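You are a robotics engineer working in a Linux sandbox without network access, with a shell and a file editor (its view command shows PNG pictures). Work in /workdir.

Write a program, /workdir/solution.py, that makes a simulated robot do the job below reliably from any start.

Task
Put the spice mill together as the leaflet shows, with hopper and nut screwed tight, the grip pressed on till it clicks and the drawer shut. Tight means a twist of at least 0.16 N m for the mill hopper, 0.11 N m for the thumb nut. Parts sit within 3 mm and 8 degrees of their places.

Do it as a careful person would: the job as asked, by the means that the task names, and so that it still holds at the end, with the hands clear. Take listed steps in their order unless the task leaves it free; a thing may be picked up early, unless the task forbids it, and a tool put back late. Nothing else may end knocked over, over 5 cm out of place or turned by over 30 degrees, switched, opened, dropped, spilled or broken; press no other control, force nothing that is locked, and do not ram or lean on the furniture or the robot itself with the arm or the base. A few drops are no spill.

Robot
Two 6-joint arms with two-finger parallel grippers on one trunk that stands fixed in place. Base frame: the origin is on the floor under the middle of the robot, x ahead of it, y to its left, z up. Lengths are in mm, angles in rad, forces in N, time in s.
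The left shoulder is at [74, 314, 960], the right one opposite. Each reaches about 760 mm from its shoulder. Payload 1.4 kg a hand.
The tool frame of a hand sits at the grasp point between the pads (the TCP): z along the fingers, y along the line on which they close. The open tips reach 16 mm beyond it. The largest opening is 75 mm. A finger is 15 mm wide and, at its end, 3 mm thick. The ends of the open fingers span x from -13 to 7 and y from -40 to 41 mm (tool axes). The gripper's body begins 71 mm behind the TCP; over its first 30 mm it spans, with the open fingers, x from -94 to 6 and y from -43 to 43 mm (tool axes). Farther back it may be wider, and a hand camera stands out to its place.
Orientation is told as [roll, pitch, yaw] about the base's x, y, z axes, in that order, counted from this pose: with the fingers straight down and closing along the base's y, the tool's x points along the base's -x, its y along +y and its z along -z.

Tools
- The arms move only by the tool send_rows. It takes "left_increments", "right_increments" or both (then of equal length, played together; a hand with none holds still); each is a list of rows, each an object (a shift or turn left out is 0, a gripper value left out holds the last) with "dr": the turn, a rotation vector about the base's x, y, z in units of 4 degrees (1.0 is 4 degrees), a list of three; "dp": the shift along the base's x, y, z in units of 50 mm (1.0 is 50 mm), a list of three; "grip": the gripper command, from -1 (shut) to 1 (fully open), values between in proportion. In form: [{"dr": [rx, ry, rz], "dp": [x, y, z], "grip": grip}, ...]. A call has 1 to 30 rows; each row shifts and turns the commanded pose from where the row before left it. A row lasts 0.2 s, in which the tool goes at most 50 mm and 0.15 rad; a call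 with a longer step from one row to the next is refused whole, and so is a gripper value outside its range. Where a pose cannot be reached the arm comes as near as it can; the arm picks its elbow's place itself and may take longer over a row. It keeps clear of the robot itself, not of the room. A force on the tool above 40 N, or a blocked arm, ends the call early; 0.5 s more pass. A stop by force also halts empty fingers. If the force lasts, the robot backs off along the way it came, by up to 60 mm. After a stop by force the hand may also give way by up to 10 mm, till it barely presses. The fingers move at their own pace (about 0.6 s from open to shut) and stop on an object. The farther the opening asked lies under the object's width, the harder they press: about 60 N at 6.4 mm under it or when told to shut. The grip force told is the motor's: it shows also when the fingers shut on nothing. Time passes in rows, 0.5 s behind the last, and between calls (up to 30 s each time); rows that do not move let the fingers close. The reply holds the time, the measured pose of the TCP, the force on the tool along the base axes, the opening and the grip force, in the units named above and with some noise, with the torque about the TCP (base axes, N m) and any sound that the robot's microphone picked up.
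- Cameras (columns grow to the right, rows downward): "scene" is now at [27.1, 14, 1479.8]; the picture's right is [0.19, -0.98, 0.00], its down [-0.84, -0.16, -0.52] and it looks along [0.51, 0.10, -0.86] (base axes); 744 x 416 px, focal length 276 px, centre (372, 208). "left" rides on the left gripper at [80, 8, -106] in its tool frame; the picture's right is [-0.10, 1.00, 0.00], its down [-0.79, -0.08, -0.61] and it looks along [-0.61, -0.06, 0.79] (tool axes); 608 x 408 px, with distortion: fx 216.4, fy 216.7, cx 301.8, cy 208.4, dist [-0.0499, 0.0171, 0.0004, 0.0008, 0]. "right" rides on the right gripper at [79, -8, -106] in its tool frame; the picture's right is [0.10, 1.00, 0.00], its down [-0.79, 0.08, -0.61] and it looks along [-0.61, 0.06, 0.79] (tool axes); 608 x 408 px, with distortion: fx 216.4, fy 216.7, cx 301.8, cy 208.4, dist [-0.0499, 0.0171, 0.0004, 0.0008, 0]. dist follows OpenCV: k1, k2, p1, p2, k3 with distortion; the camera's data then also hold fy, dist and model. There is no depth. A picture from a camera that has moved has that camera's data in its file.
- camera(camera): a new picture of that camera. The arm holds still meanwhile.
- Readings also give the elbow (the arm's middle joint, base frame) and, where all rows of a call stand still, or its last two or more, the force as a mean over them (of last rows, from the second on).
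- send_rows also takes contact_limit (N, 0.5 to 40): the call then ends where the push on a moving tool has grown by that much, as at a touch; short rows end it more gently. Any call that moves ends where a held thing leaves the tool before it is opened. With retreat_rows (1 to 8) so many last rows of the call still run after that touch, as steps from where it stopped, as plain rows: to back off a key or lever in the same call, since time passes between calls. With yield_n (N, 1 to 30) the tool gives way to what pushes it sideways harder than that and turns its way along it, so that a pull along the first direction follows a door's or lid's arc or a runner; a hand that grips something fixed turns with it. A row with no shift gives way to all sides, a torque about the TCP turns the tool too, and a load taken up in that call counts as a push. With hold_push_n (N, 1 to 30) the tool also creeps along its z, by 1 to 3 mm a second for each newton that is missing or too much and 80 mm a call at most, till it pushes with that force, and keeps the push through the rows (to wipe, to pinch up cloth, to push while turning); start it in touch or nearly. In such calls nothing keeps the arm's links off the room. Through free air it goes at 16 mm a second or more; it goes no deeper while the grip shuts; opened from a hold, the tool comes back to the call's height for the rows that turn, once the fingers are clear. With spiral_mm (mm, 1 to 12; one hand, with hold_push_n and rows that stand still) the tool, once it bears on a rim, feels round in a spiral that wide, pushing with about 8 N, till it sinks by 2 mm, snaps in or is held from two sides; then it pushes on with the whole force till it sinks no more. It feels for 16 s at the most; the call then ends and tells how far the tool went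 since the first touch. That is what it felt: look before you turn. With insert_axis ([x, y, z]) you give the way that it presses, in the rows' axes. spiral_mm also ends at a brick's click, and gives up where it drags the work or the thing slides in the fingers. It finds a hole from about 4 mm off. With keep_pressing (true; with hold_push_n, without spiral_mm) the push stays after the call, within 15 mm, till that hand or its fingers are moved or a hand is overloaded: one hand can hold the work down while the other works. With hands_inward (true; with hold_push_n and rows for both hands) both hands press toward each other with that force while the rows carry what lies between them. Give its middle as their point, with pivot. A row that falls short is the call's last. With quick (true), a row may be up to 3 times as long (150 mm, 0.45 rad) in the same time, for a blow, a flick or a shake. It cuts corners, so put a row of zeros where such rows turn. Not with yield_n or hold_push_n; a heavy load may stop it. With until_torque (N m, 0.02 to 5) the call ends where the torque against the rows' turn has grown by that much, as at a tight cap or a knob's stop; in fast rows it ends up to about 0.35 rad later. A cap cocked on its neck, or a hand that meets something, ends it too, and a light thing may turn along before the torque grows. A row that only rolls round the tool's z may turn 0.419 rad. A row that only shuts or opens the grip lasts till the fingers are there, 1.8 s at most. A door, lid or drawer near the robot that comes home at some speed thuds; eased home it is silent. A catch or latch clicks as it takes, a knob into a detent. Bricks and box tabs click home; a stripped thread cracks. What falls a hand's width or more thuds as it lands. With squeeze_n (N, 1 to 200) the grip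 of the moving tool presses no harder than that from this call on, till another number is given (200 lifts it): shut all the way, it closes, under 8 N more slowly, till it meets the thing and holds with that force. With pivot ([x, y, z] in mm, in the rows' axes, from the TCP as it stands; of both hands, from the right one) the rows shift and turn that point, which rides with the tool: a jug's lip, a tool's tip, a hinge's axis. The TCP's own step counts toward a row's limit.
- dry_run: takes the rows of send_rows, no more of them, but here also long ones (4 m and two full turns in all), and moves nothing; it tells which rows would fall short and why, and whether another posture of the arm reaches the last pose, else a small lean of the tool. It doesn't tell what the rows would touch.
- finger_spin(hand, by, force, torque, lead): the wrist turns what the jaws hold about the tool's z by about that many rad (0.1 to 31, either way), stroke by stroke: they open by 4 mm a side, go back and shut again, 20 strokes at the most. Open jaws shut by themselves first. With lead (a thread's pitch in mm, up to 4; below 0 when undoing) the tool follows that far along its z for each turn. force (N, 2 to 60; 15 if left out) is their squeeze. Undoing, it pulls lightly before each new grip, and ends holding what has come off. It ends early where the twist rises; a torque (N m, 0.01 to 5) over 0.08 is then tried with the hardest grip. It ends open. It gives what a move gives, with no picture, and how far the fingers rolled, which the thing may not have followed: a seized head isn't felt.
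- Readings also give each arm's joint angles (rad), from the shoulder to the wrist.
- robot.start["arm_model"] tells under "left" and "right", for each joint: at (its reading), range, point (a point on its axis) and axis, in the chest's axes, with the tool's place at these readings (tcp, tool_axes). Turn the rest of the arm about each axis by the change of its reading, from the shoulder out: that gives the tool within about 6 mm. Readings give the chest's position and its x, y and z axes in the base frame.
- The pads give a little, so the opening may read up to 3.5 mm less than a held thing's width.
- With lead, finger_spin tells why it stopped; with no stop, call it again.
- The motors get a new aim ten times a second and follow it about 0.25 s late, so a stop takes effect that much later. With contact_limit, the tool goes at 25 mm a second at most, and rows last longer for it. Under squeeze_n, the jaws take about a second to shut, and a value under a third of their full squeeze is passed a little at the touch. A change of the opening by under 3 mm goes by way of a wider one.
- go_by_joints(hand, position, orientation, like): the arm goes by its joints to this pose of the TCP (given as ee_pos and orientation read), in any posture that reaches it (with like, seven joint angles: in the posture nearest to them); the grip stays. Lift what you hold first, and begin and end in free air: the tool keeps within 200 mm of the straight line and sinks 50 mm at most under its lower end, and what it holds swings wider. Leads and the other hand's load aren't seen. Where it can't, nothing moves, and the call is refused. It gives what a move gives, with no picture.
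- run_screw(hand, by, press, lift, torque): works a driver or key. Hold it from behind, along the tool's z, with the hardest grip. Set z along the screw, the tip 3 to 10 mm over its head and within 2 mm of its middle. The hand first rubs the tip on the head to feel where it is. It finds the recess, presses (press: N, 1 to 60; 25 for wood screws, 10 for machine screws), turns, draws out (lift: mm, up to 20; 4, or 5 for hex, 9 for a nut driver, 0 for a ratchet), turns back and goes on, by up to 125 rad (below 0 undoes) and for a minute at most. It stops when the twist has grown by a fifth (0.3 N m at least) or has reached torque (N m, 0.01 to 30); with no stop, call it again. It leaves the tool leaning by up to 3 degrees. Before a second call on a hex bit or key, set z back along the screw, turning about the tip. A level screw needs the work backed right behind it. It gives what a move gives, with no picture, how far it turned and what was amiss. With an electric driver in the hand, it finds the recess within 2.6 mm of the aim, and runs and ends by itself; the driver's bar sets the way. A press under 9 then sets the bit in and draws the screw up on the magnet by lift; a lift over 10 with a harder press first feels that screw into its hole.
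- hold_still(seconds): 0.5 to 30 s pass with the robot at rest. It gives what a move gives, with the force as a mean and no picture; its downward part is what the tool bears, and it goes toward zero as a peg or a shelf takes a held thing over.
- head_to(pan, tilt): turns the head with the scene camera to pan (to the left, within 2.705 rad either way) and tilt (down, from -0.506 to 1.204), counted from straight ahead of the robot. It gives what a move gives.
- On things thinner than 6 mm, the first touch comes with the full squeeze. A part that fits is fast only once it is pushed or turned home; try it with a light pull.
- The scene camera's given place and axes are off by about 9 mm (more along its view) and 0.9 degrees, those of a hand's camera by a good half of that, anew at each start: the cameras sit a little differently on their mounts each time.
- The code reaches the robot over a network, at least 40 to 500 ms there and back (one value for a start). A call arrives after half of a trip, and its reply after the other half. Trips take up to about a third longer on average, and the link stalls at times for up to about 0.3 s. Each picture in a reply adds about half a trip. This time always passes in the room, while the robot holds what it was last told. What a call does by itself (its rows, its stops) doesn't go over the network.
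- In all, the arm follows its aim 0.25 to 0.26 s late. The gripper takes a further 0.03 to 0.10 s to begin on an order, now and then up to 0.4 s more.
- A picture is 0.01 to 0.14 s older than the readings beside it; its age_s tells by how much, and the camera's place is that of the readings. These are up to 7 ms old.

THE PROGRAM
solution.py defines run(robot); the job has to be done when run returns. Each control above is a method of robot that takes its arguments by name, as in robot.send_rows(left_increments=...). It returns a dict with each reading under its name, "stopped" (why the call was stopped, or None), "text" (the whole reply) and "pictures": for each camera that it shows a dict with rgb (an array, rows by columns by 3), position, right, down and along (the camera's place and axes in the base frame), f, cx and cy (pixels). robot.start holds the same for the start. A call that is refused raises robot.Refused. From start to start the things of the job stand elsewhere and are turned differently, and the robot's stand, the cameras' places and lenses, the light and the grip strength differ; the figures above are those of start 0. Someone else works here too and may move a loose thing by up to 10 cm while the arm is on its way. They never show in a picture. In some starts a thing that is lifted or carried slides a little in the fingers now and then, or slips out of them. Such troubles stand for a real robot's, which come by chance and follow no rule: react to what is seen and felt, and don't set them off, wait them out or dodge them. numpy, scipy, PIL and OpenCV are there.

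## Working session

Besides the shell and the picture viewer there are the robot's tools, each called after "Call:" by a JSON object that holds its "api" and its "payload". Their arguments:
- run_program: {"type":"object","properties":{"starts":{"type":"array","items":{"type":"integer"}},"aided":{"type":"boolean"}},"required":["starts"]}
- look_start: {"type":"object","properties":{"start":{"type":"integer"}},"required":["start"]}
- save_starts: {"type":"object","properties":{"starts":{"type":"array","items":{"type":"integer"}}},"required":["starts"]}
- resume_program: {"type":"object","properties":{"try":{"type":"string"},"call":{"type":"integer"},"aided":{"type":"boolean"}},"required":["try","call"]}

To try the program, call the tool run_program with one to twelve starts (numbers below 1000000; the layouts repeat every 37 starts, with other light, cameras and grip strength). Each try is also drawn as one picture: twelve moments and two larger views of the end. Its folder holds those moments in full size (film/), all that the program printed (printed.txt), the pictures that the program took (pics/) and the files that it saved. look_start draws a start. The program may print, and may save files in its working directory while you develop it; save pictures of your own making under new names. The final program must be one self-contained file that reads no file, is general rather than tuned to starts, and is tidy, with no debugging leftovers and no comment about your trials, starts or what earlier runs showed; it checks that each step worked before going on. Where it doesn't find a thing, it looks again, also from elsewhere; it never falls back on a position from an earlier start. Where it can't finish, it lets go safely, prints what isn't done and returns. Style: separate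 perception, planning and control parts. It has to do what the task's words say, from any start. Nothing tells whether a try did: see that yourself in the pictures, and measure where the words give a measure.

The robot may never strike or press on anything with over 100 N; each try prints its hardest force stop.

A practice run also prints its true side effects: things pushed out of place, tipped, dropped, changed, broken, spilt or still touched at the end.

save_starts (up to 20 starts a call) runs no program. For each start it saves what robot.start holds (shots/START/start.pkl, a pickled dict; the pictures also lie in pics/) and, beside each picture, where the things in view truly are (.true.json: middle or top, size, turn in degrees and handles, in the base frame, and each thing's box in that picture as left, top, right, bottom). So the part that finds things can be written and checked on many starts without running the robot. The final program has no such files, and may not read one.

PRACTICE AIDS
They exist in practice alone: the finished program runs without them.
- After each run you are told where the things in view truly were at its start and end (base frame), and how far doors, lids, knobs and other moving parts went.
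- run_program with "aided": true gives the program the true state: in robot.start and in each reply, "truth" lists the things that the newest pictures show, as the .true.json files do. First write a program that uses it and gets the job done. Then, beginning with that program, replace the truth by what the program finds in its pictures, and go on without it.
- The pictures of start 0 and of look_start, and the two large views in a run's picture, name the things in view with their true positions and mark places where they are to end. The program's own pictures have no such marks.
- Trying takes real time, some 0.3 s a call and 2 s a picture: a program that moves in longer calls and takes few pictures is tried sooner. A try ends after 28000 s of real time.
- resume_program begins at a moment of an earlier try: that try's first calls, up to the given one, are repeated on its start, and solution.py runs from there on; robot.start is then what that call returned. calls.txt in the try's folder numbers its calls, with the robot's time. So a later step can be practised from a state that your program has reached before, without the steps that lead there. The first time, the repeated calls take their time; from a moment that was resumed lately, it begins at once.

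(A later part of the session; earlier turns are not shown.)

View /workdir/v/a.png

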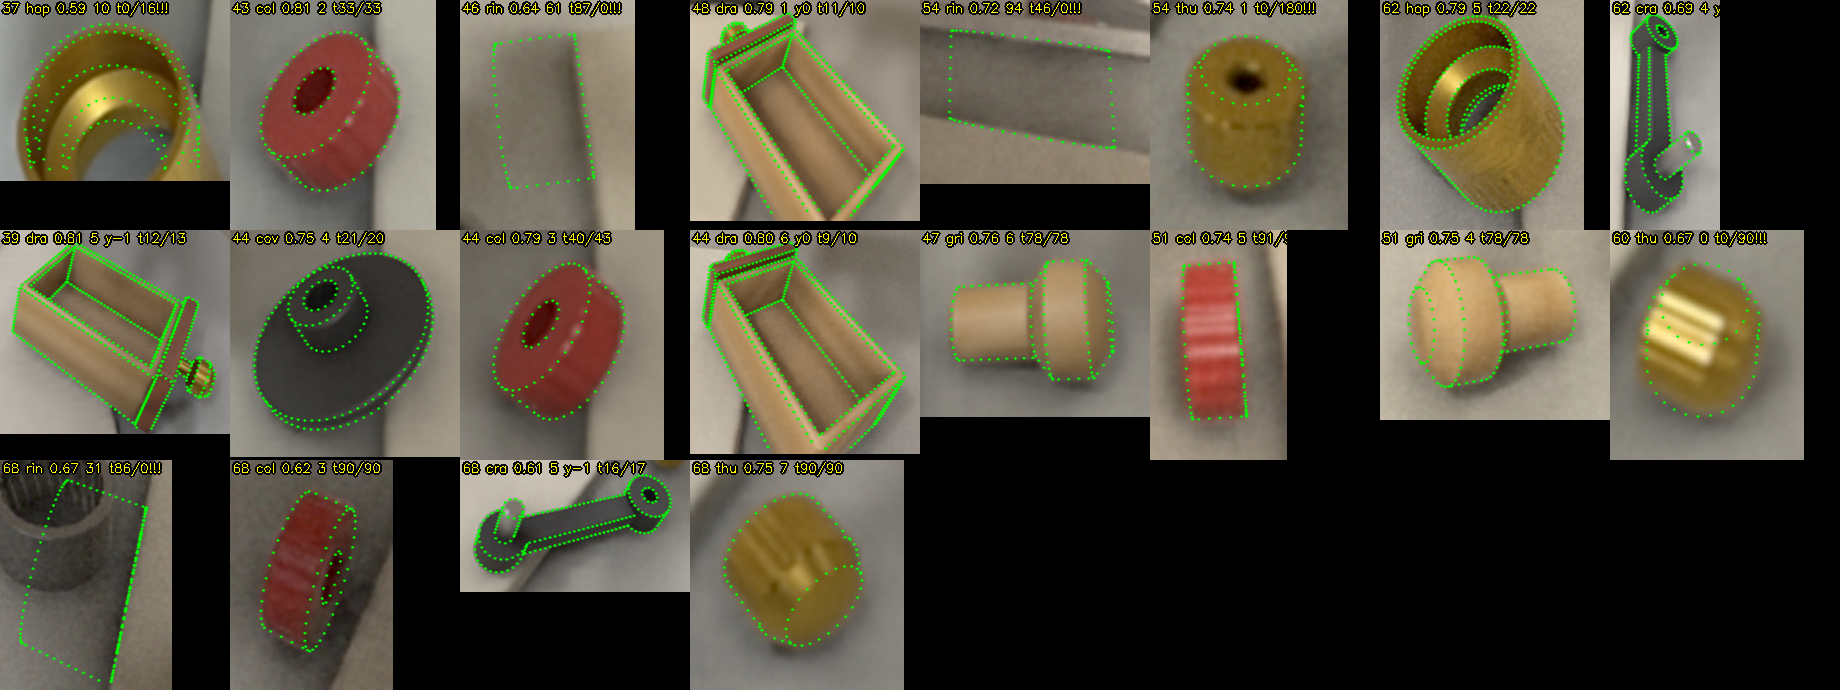

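```bash
cd /workdir; ls; ls src dev; wc -l src/*.py; cat src/p1_math.py
```

```text
build.py
dev
k0.py
mont.py
pics
runs
shots
solution.py
src
start0
tab.py
tab2.py
v
dev:
__pycache__
arm.pkl
cal.pkl
cal_025_start37.pkl
cal_025_start39.pkl
cal_025_start43.pkl
cal_025_start44.pkl
cal_025_start46.pkl
cal_025_start47.pkl
cal_025_start48.pkl
cal_025_start51.pkl
cal_025_start54.pkl
cal_025_start60.pkl
cal_025_start62.pkl
cal_025_start68.pkl
collect.py
data.py
ex.py
kin.py
lib.py
log_13.pkl
m_all.py
m_arm.py
m_arm2.py
m_case.py
m_fing.py
mfit.py
o1.txt
o2.txt
pal0.pkl
pal1.pkl
par.sh
st_hop.pkl
st_hop2.pkl
sv.py
t1.py
t2.py
t_b.py
t_cal.py
t_like.py
t_pal.py
t_scene.py
t_x.py

src:
__pycache__
p1_math.py
p2_models.py
p3_perception.py
  273 src/p1_math.py
  218 src/p2_models.py
  458 src/p3_perception.py
  949 total
"""Assembles the spice mill in the order of its leaflet.

Lengths are in mm, angles in rad, poses are 4 x 4 matrices.  The file has these parts:
geometry, models, perception, planning, control and the job itself.
"""
import copy
import functools
import itertools
from dataclasses import dataclass

import cv2
import numpy as np
from scipy import ndimage
from scipy.spatial import ConvexHull
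from scipy.spatial.transform import Rotation

# ======================================================================================
# Geometry
# ======================================================================================

X, Y, Z = np.eye(3)
norm = np.linalg.norm


def unit(v):
    v = np.asarray(v, float)
    return v / np.maximum(norm(v, axis=-1, keepdims=True), 1e-12)


def rot(vector):
    """Rotation matrix of a rotation vector."""
    return cv2.Rodrigues(np.array(vector, float))[0]


def rotvec(matrix):
    return Rotation.from_matrix(matrix[:3, :3]).as_rotvec()


def about(axis, angles):
    """Rotation matrices about the x, y or z axis (0, 1 or 2), one for each angle."""
    i, j = (axis + 1) % 3, (axis + 2) % 3
    out = np.zeros(np.shape(angles) + (3, 3))
    out[..., axis, axis] = 1
    out[..., i, i] = out[..., j, j] = np.cos(angles)
    out[..., j, i] = np.sin(angles)
    out[..., i, j] = -out[..., j, i]
    return out


def pose(position=(0, 0, 0), rotation=np.eye(3)):
    out = np.zeros(np.broadcast_shapes(np.shape(position)[:-1], rotation.shape[:-2]) + (4, 4))
    out[..., :3, :3], out[..., :3, 3], out[..., 3, 3] = rotation, position, 1
    return out


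def spun(angles):
    return pose(rotation=about(2, angles))


def inv(frame):
    return pose(-frame[:3, :3].T @ frame[:3, 3], frame[:3, :3].T)


def apply(frame, points):
    """Points taken out of a frame, or out of each of a stack of frames."""
    origin = frame[:3, 3] if frame.ndim == 2 else frame[..., None, :3, 3]
    return np.asarray(points, float) @ frame[..., :3, :3].swapaxes(-1, -2) + origin


def shifted(frame, shift):
    return pose(frame[..., :3, 3] + shift, frame[..., :3, :3])


def turned(frame, vector, centre):
    """The frame turned by a rotation vector about a point."""
    turn = rot(vector)
    return pose(centre + turn @ (frame[:3, 3] - centre), turn @ frame[:3, :3])


def stepped(frame, step, centre):
    """The frame after a step: a shift and a turn about a point, as six numbers."""
    return shifted(turned(frame, step[3:], centre), step[:3])


def step_between(a, b, centre):
    """The step that takes frame a to frame b."""
    motion = b @ inv(a)
    return np.r_[apply(motion, centre) - centre, rotvec(motion)]


def swing(a, b):
    """The shortest rotation vector that takes direction a to direction b."""
    axis = np.cross(a, b)
    if norm(axis) < 1e-9 and np.dot(a, b) < 0:
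        return np.pi * unit(np.cross(a, X if abs(a[0]) < 0.9 else Y))
    return unit(axis) * np.arctan2(norm(axis), np.dot(a, b))


def angle_between(a, b):
    return np.arctan2(norm(np.cross(a, b)), np.dot(a, b))


def heading(v):
    return np.arctan2(v[1], v[0])


def level(angle):
    """The horizontal unit vector with that heading."""
    return np.array([np.cos(angle), np.sin(angle), 0.0])


def wrap(angle, period=2 * np.pi):
    return (angle + period / 2) % period - period / 2


class Hull:
    """A convex solid, given by its corners."""

    def __init__(self, corners, material):
        self.corners, self.material = np.array(corners, float), material
        hull = ConvexHull(self.corners)
        self.planes = np.unique(hull.equations.round(6), axis=0)
        self.creases = []
        for i, others in enumerate(hull.neighbors):
            for j in others[others > i]:
                normals = hull.equations[[i, j], :3]
                if normals[0] @ normals[1] < 0.9999:
                    a, b = self.corners[np.intersect1d(hull.simplices[i], hull.simplices[j])]
                    self.creases.append((a, b, unit(normals.sum(0))))

    def cast(self, eye, rays):
        """Distance and surface normal where each ray meets the solid."""
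        slope = rays @ self.planes[:, :3].T
        slope[slope == 0] = 1e-12
        t = -(self.planes[:, :3] @ eye + self.planes[:, 3]) / slope
        entries = np.where(slope < 0, t, -np.inf)
        near, far = entries.max(1), np.where(slope > 0, t, np.inf).min(1)
        return np.where((near < far) & (near > 0), near, np.inf), self.planes[entries.argmax(1), :3]

    def distance(self, points):
        return (points @ self.planes[:, :3].T + self.planes[:, 3]).max(1)

    def edges(self, eye, spacing):
        """Points on the edges, with their tangents and outward directions."""
        return [line_samples(a, b, out, spacing) for a, b, out in self.creases]


class Lathe:
    """A solid of revolution; its profile runs counter-clockwise through (radius, height)."""

    def __init__(self, profile, material, place=None):
        self.profile, self.material = np.array(profile, float), material
        self.place = np.eye(4) if place is None else place
        a, b = self.profile, np.roll(self.profile, -1, 0)
        normals = unit((b - a)[:, ::-1] * [1, -1])
        before = np.roll(normals, 1, 0)
        self.rings = [(p, unit(n + m), n, m) for p, n, m in zip(a, normals, before) if p[0] > 0]
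        real = a[:, 0] + b[:, 0] > 0
        self.a, self.b, self.normals = a[real], b[real], normals[real]
        around = np.array([level(t) for t in np.arange(16) * np.pi / 8])
        self.corners = apply(self.place, np.vstack([r * around + z * Z for r, z in a]))

    def cast(self, eye, rays):
        eye, rays = apply(inv(self.place), eye), rays @ self.place[:3, :3]
        (r0, z0), (r1, z1) = self.a.T, self.b.T
        flat = z0 == z1
        taper = (r1 - r0) / np.where(flat, 1, z1 - z0)
        radius, rise = r0 + taper * (eye[2] - z0), rays[:, 2:]
        across, toward = 1 - rise ** 2, rays[:, :2] @ eye[:2, None]
        qa, qb = across - (taper * rise) ** 2, toward - radius * taper * rise
        with np.errstate(all="ignore"):
            root = np.sqrt(qb ** 2 - qa * (eye[:2] @ eye[:2] - radius ** 2))
            t = np.stack([(-qb - root) / qa, (-qb + root) / qa])
            height = eye[2] + t * rise
            t = np.where((height - z0) * (height - z1) < 0, t, np.inf)
            t = np.where(t > 0, t, np.inf).min(0)
            plane = (z0[flat] - eye[2]) / rise
            reach = eye[:2] @ eye[:2] + plane * (2 * toward + plane * across)
            on_ring = (reach - r0[flat] ** 2) * (reach - r1[flat] ** 2) < 0
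            t[:, flat] = np.where(on_ring & (plane > 0), plane, np.inf)
        near, normal = t.min(1), self.normals[t.argmin(1)]
        radial = unit(eye[:2] + rays[:, :2] * np.minimum(near, 1e6)[:, None])
        return near, np.c_[radial * normal[:, :1], normal[:, 1]] @ self.place[:3, :3].T

    def distance(self, points):
        points = apply(inv(self.place), points)
        flat = np.c_[np.hypot(points[:, 0], points[:, 1]), points[:, 2]][:, None] - self.a
        along = self.b - self.a
        share = np.clip((flat * along).sum(2) / (along ** 2).sum(1), 0, 1)
        gaps = norm(flat - share[..., None] * along, axis=2).min(1)
        with np.errstate(all="ignore"):
            crossing = flat[..., 1] / along[:, 1]
            crossed = (crossing >= 0) & (crossing < 1) & (crossing * along[:, 0] > flat[..., 0])
        return np.where(crossed.sum(1) % 2, -gaps, gaps)

    def edges(self, eye, spacing):
        eye, found = apply(inv(self.place), eye), []
        for (r, z), out, _, _ in self.rings:
            count = max(10, int(2 * np.pi * r / spacing))
            t = (np.arange(count) + 0.5) * 2 * np.pi / count
            radial = np.c_[np.cos(t), np.sin(t), 0 * t]
            found.append((r * radial + z * Z, np.cross(Z, radial), out[0] * radial + out[1] * Z))
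        for a, b, n in zip(self.a, self.b, self.normals):
            cosine = (n @ a - n[1] * eye[2]) / (n[0] * norm(eye[:2]) + 1e-9)
            if n[0] > 0.05 and abs(cosine) < 1:
                for side in (-1, 1):
                    radial = level(heading(eye) + side * np.arccos(cosine))
                    found.append(line_samples(a[0] * radial + a[1] * Z, b[0] * radial + b[1] * Z,
                                              n[0] * radial + n[1] * Z, spacing))
        turn = self.place[:3, :3].T
        return [(apply(self.place, p), t @ turn, n @ turn) for p, t, n in found]


def line_samples(a, b, outward, spacing):
    count = int(norm(b - a) / spacing + 0.5)
    steps = (np.arange(count)[:, None] + 0.5) / max(count, 1)
    return a + steps * (b - a), np.tile(unit(b - a), (count, 1)), np.tile(outward, (count, 1))


def box(xs, ys, zs, material):
    return Hull(list(itertools.product(xs, ys, zs)), material)


class Shape:
    """A rigid thing made of solids."""

    def __init__(self, *solids):
        self.solids = solids
        self.balls = []
        for solid in solids:
            middle = (solid.corners.min(0) + solid.corners.max(0)) / 2
            self.balls.append((middle, 1.02 * norm(solid.corners - middle, axis=1).max()))
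        self.corners = np.vstack([solid.corners for solid in solids])
        self.low, self.high = self.corners.min(0), self.corners.max(0)
        self.middle = (self.low + self.high) / 2
        self.radius = norm(self.corners - self.middle, axis=1).max()
        bulk = np.bincount([solid.material for solid in solids],
                           [np.ptp(solid.corners, axis=0).prod() for solid in solids])
        self.materials, self.colour = np.flatnonzero(bulk), bulk.argmax()

    def distance(self, points, within):
        """How far the points lie outside; exact only where that is less than `within`."""
        out = np.full(len(points), np.inf)
        within = np.broadcast_to(within, out.shape)
        for solid in self.solids:
            beyond = np.maximum(solid.corners.min(0) - points, points - solid.corners.max(0))
            near = np.flatnonzero(beyond.max(1) < within)
            if len(near):
                out[near] = np.minimum(out[near], solid.distance(points[near]))
        return out

    def skin(self, spacing):
        """Points spread along the edges of the solids."""
        return np.vstack([edge[0] for solid in self.solids
                          for edge in solid.edges(1e4 * X, spacing)] + [self.corners])


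def cast(things, rays):
    """Shoots rays from the origin at (shape, pose) pairs: distance, normal, material, thing."""
    depth, normals = np.full(len(rays), np.inf), np.zeros((len(rays), 3))
    material, owner = np.zeros(len(rays), int), np.full(len(rays), -1)
    for index, (shape, frame) in enumerate(things):
        eye, local = inv(frame)[:3, 3], rays @ frame[:3, :3]
        for solid, (middle, radius) in zip(shape.solids, shape.balls):
            to_ball = middle - eye
            near = np.flatnonzero(to_ball @ to_ball - (local @ to_ball) ** 2 < radius ** 2)
            if len(near):
                t, normal = solid.cast(eye, local[near])
                hit = t < depth[near]
                near = near[hit]
                depth[near], normals[near] = t[hit], normal[hit] @ frame[:3, :3].T
                material[near], owner[near] = solid.material, index
    return depth, normals, material, owner
```

```bash
cd /workdir; cat src/p2_models.py
```

```text
# ======================================================================================
# Models of the things and of the robot
# ======================================================================================

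TABLE_TOP, BOARD_TOP = 740.0, 752.0
UNKNOWN, CREAM, SLATE, BLACK, REDWOOD, BEECH, BRASS, RED, IRON, STEEL = range(10)

BOARD = Shape(box((-170, 170), (-320, 320), (-0.1, 0), CREAM))
FURNITURE = Shape(box((-170, 170), (-320, 320), (-40, 0), CREAM),
                  box((-900, 900), (-1500, 1500), (-300, -12), SLATE))
BLOCK = Shape(box((-22.2, 22.2), (-22.2, 22.2), (0, 14), BEECH))
BLOCK_ON_BOARD = pose([90, 160, 0])
LEAFLET = Shape(Hull([[x + 0.25 * z, y, z] for x in (200, 400) for y in (-250, 250)
                      for z in (-12, 280)], UNKNOWN))

# The case stands on its origin, under the mill's axis; the drawer goes in along its y.
CASE = Shape(box((-69.6, 69.6), (-74.6, 64.6), (0.8, 12.1), BLACK),
             box((-52, -29.4), (-52, 52), (12.1, 66.5), REDWOOD),
             box((29.4, 52), (-52, 52), (12.1, 66.5), REDWOOD),
             box((-29.4, 29.4), (-52, 52), (52, 66.5), REDWOOD),
             box((-29.4, 29.4), (39, 52), (12.1, 52), REDWOOD),
             box((-58, 58), (-58, 58), (66.5, 76.2), REDWOOD),
             Lathe([(3.4, 76.2), (24.75, 76.2), (24.75, 88), (21.75, 88), (21.75, 76.5),
                    (3.4, 76.5)], BLACK))
DRAWER = Shape(box((-28.2, -24.2), (0, 88), (0, 38.5), BEECH),
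               box((24.2, 28.2), (0, 88), (0, 38.5), BEECH),
               box((-24.2, 24.2), (0, 4), (0, 38.5), BEECH),
               box((-24.2, 24.2), (84, 88), (0, 38.5), BEECH),
               box((-24.2, 24.2), (4, 84), (0, 4), BEECH),
               box((-29, 29), (-8, 0), (0, 44), REDWOOD),
               Lathe([(0, 0), (4, 0), (4, 8), (9, 11), (9, 17), (6, 21), (0, 21)], BRASS,
                     pose([0, -8, 22.6], about(0, np.pi / 2))))
RING = Shape(Lathe([(14.2, 0), (21, 0), (21, 24), (17.4, 24)], IRON))
SPINDLE = Shape(Lathe([(0, 0), (3, 0), (3, 8), (14, 8), (14, 11.8), (7.1, 27.7), (5.08, 27.7),
                       (5.08, 88.3), (3.7, 88.3), (3.7, 102), (2.9, 102), (2.9, 113), (0, 113)],
                      STEEL))
HOPPER = Shape(Lathe([(25, 0), (29, 0), (29, 50), (26, 50), (26, 31), (18, 25), (18, 11.5),
                      (25, 11.5)], BRASS))
COVER = Shape(Lathe([(5.5, 0), (25, 0), (25, 4), (29, 4), (29, 7.7), (10.65, 10.2), (10.65, 21),
                     (5.5, 21)], BLACK))
COLLAR = Shape(Lathe([(5.45, 0), (14.7, 0), (14.7, 10.8), (5.45, 10.8)], RED))
CRANK_REACH = 70.0
CRANK = Shape(Lathe([(4, 0), (11, 0), (11, 14), (4, 14)], BLACK),
              box((9, 62), (-5.6, 5.6), (0.8, 9.3), BLACK),
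              Lathe([(0, 0.3), (10, 0.3), (10, 10.2), (0, 10.2)], BLACK, pose(CRANK_REACH * X)),
              Lathe([(0, 10.2), (3.9, 10.2), (3.9, 27.5), (0, 27.5)], STEEL, pose(CRANK_REACH * X)))
NUT = Shape(Lathe([(3.5, 0), (11.6, 0), (11.6, 13), (8.9, 18), (0, 21), (0, 10), (3.5, 10)], BRASS))
GRIP = Shape(Lathe([(4, 0), (8.9, 0), (8.9, 20), (14, 24), (14, 34), (8.3, 39), (0, 39), (0, 18),
                    (4, 18)], BEECH))


@dataclass(eq=False)
class Hold:
    """A way to pinch a part: the point between the pads, and how far up the fingers it lies."""
    point: tuple
    width: float
    depth: float
    spins: tuple = (0.0, np.pi)
    cost: float = 0.0
    spare: float = 9.0


@dataclass(eq=False)
class Part:
    """A loose part.  `rolls` are the turns about its x in which it can also lie."""
    name: str
    shape: Shape
    seat: np.ndarray
    entry: float
    holds: tuple
    rolls: tuple
    is_round: bool = True


ACROSS = (-np.pi / 2, np.pi / 2)
# `seat` is a part's place in the case's frame; from `entry` above that on it is guided.
drawer = Part("drawer", DRAWER, pose([0, -51.5, 12.3]), 0,
              (Hold((0, 8, 26), 56.4, 6, ACROSS), Hold((0, 28, 26), 56.4, 6, ACROSS, 0.3),
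               Hold((0, 48, 26), 56.4, 6, ACROSS, 0.4), Hold((0, 72, 26), 56.4, 6, ACROSS, 1.0),
               Hold((0, -2, 38), 12, 12, cost=1.5), Hold((0, 86, 30), 4, 8, cost=2.0)),
              (np.pi,), False)
ring = Part("ring burr", RING, pose(76.3 * Z), 12, (Hold((0, 0, 19), 42, 10),), (np.pi / 2,))
spindle = Part("spindle", SPINDLE, pose(68.3 * Z), 32, (Hold((0, 0, 70), 10.2, 4),), (1.68,))
hopper = Part("hopper", HOPPER, pose(77 * Z), 104, (Hold((0, 0, 38), 58, 4),), (np.pi / 2, np.pi))
cover = Part("cover", COVER, pose(122.5 * Z), 59, (Hold((0, 0, 17), 21.3, 11),), (2.5,))
collar = Part("collar", COLLAR, pose(143.3 * Z), 38, (Hold((0, 0, 7), 29.4, 11),), (np.pi / 2,))
crank = Part("crank", CRANK, pose(156.3 * Z), 25,
             (Hold((20, 0, 6), 11.2, 11), Hold((40, 0, 6), 11.2, 11, cost=0.5),
              Hold((0, 0, 8), 22, 11, tuple(np.radians([-120, -90, -60, 60, 90, 120])), 0.6)),
             (-2.2, 2.2), False)
nut = Part("thumb nut", NUT, pose(170 * Z), 12, (Hold((0, 0, 9), 23.2, 11),), (np.pi / 2, np.pi))
grip = Part("grip", GRIP, pose([CRANK_REACH, 0, 164]), 20, (Hold((0, 0, 29), 28, 6),), (1.36, np.pi))
PARTS = (drawer, ring, spindle, hopper, cover, collar, crank, nut, grip)

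# A finger's outline at five heights: z, x of its front, x of its back, inner face, thickness.
FINGER = [(16, 5.7, -4.3, 0, 3), (6, 5.7, -13.5, -0.2, 4.55), (-16, 7.9, -32.3, 0.8, 7.4),
          (-44, 6.3, -58.2, 2.7, 21.1), (-60, 6, -94, 2.7, 24)]
# Balls (x, y, z, radius) that cover one finger, from its inner face, and the rest of the hand.
FINGER_BALLS = np.array([
    (-2.5, 1.5, 14, 2), (4, 1.5, 14, 2), (-11, 2, 6, 2.5), (-4, 2, 6, 2.5), (3.5, 2, 6, 2.5),
    (-20, 3, -5, 3), (-8, 3, -5, 3), (4, 3, -5, 3), (-29, 4, -16, 4), (-12, 4, -16, 4),
    (4, 4, -16, 4), (-41, 6, -30, 5), (-20, 7, -30, 6), (0, 8, -30, 7), (-54, 7, -44, 6),
    (-28, 10, -44, 9), (-4, 12, -44, 11), (-86, 6, -60, 10), (-60, 10, -60, 12),
    (-32, 12, -60, 14), (-8, 14, -60, 14)])
HAND_BALLS = np.array(
    [(x, y, -92, 23) for x in (-72, -44, -16) for y in (-22, 22)]
    + [(-44, 0, -125, 42), (-44, 0, -166, 42), (25, 0, -125, 18), (55, 0, -128, 18)]
    + [(x, y, z, 16) for x, z in ((79, -121), (94, -109)) for y in (-15, 15)])


@functools.cache
def fingers(gap, levels=4, spare=0):
    """Both fingers in the tool frame, optionally grown by a spare margin."""
    solids = []
    for side in (-1, 1):
        outlines = [[(x, side * (gap / 2 + y), z + spare)
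                     for x, y in ((front + spare, inner - spare), (back - spare, inner - spare),
                                  (front + spare, thick + spare), (back - spare, 3 + spare))]
                    for z, front, back, inner, thick in FINGER[:levels]]
        solids += [Hull(a + b, BLACK) for a, b in zip(outlines, outlines[1:])]
    return Shape(*solids)


@functools.cache
def hand_shape(gap):
    """All that the hand may hide from its own camera."""
    return Shape(*fingers(gap, 5, 0.7).solids, box((-96, 8), (-55, 55), (-170, -58), BLACK))


def hand_balls(gap):
    finger = FINGER_BALLS + [0, gap / 2, 0, 0]
    return np.vstack([finger, finger * [1, -1, 1, 1], HAND_BALLS])


DOWN = np.diag([-1.0, 1, -1])
SHOULDER, UPPER_ARM, FOREARM, WRIST_LINK = 20.0, 264.0, np.array([245.0, 0, 60]), 74.0
WRIST_TO_TCP = np.array([44, 0, 166.27])
JOINT_LOW = np.array([-2.5, -1.536, 0.5, -1.536, -1.536, -2.059])
JOINT_HIGH = np.array([2.5, 2.059, 3.054, 1.536, 1.536, 2.059])


def tool(position, yaw=0.0, pitch=0.0, roll=0.0):
    """Tool poses; with pitch the fingers lean from straight down toward the heading yaw."""
    return pose(position, about(2, yaw) @ about(1, -np.asarray(pitch)) @ about(0, roll) @ DOWN)


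class Kinematics:
    """One arm as it is read, and the errors by which it truly lies elsewhere."""

    # Spread of the errors: six joint offsets, the shoulder's sag, and a shift of the whole arm.
    SPREAD = np.array([0.012, 0.012, 0.015, 0.04, 0.035, 0.045, 0.007, 8, 8, 8])

    def __init__(self, given_base, given_mount):
        self.given_base, self.given_mount = given_base, given_mount
        self.mount, self.errors = given_mount, np.zeros(len(self.SPREAD))

    @property
    def base(self):
        return self.given_base + self.errors[7:]

    def chain(self, q):
        """Tool poses and the places of elbow and wrist motor, for stacks of joint angles."""
        pan, shoulder, elbow, bend, tilt, roll = np.moveaxis(q, -1, 0)
        plane = about(2, pan)
        at_elbow = self.base + plane @ X * SHOULDER + plane @ about(1, shoulder) @ Z * UPPER_ARM
        at_motor = at_elbow + plane @ about(1, shoulder + elbow - np.pi / 2) @ FOREARM
        link = plane @ about(1, shoulder + elbow + bend - np.pi)
        rotation = link @ about(0, tilt) @ about(2, roll) @ DOWN
        position = at_motor - link @ Z * WRIST_LINK + rotation @ WRIST_TO_TCP
        return pose(position, rotation), at_elbow, at_motor

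    def forward(self, q):
        return self.chain(q)[0]

    def inverse(self, frames):
        """Joint angles for stacks of tool poses; NaN where the arm is too short."""
        rotation = frames[..., :3, :3]
        wrist = frames[..., :3, 3] - rotation @ WRIST_TO_TCP - self.base
        pan = np.arctan2(wrist[..., 1], wrist[..., 0])
        rest = about(2, -pan) @ rotation @ DOWN
        lean = np.arctan2(rest[..., 0, 2], rest[..., 2, 2])
        tilt = -np.arcsin(np.clip(rest[..., 1, 2], -1, 1))
        roll = np.arctan2(rest[..., 1, 0], rest[..., 1, 1])
        out = np.hypot(wrist[..., 0], wrist[..., 1]) + WRIST_LINK * np.sin(lean) - SHOULDER
        up = wrist[..., 2] + WRIST_LINK * np.cos(lean)
        fore = norm(FOREARM)
        with np.errstate(invalid="ignore"):
            fold = np.arccos((out ** 2 + up ** 2 - UPPER_ARM ** 2 - fore ** 2) / (2 * UPPER_ARM * fore))
        shoulder = np.arctan2(out, up) - np.arctan2(fore * np.sin(fold), UPPER_ARM + fore * np.cos(fold))
        elbow = fold + np.arctan2(FOREARM[2], FOREARM[0])
        return np.stack([pan, shoulder, elbow, lean + np.pi - shoulder - elbow, tilt, roll], -1)

    def deviation(self, q):
        return self.errors[:6] + self.errors[6] * np.sin(q[..., 1:2]) * np.eye(6)[1]

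    def true_pose(self, read):
        q = self.inverse(shifted(read, self.errors[7:]))
        return self.forward(q + self.deviation(q))

    def aim_for(self, true):
        """The pose to command so that the tool truly comes to this one."""
        q = self.inverse(true)
        return shifted(self.forward(q - self.deviation(q)), -self.errors[7:])

    def slack(self, q):
        """How far true joint angles are from the nearest limit; negative beyond it."""
        read = q - self.deviation(q)
        slack = np.minimum(np.minimum(read - JOINT_LOW, JOINT_HIGH - read).min(-1), q[..., 2] - 0.45)
        return np.nan_to_num(slack, nan=-1.0)

    def balls(self, q, gap):
        """Centres and radii of the balls that cover hand and forearm."""
        frames, elbow, motor = self.chain(q)
        hand = hand_balls(gap)
        arm = np.stack([elbow + share * (motor - elbow) for share in (0, 0.3, 0.55, 0.8, 1)], -2)
        return (np.concatenate([apply(frames, hand[:, :3]), arm], -2), np.r_[hand[:, 3], [48] * 5])
```

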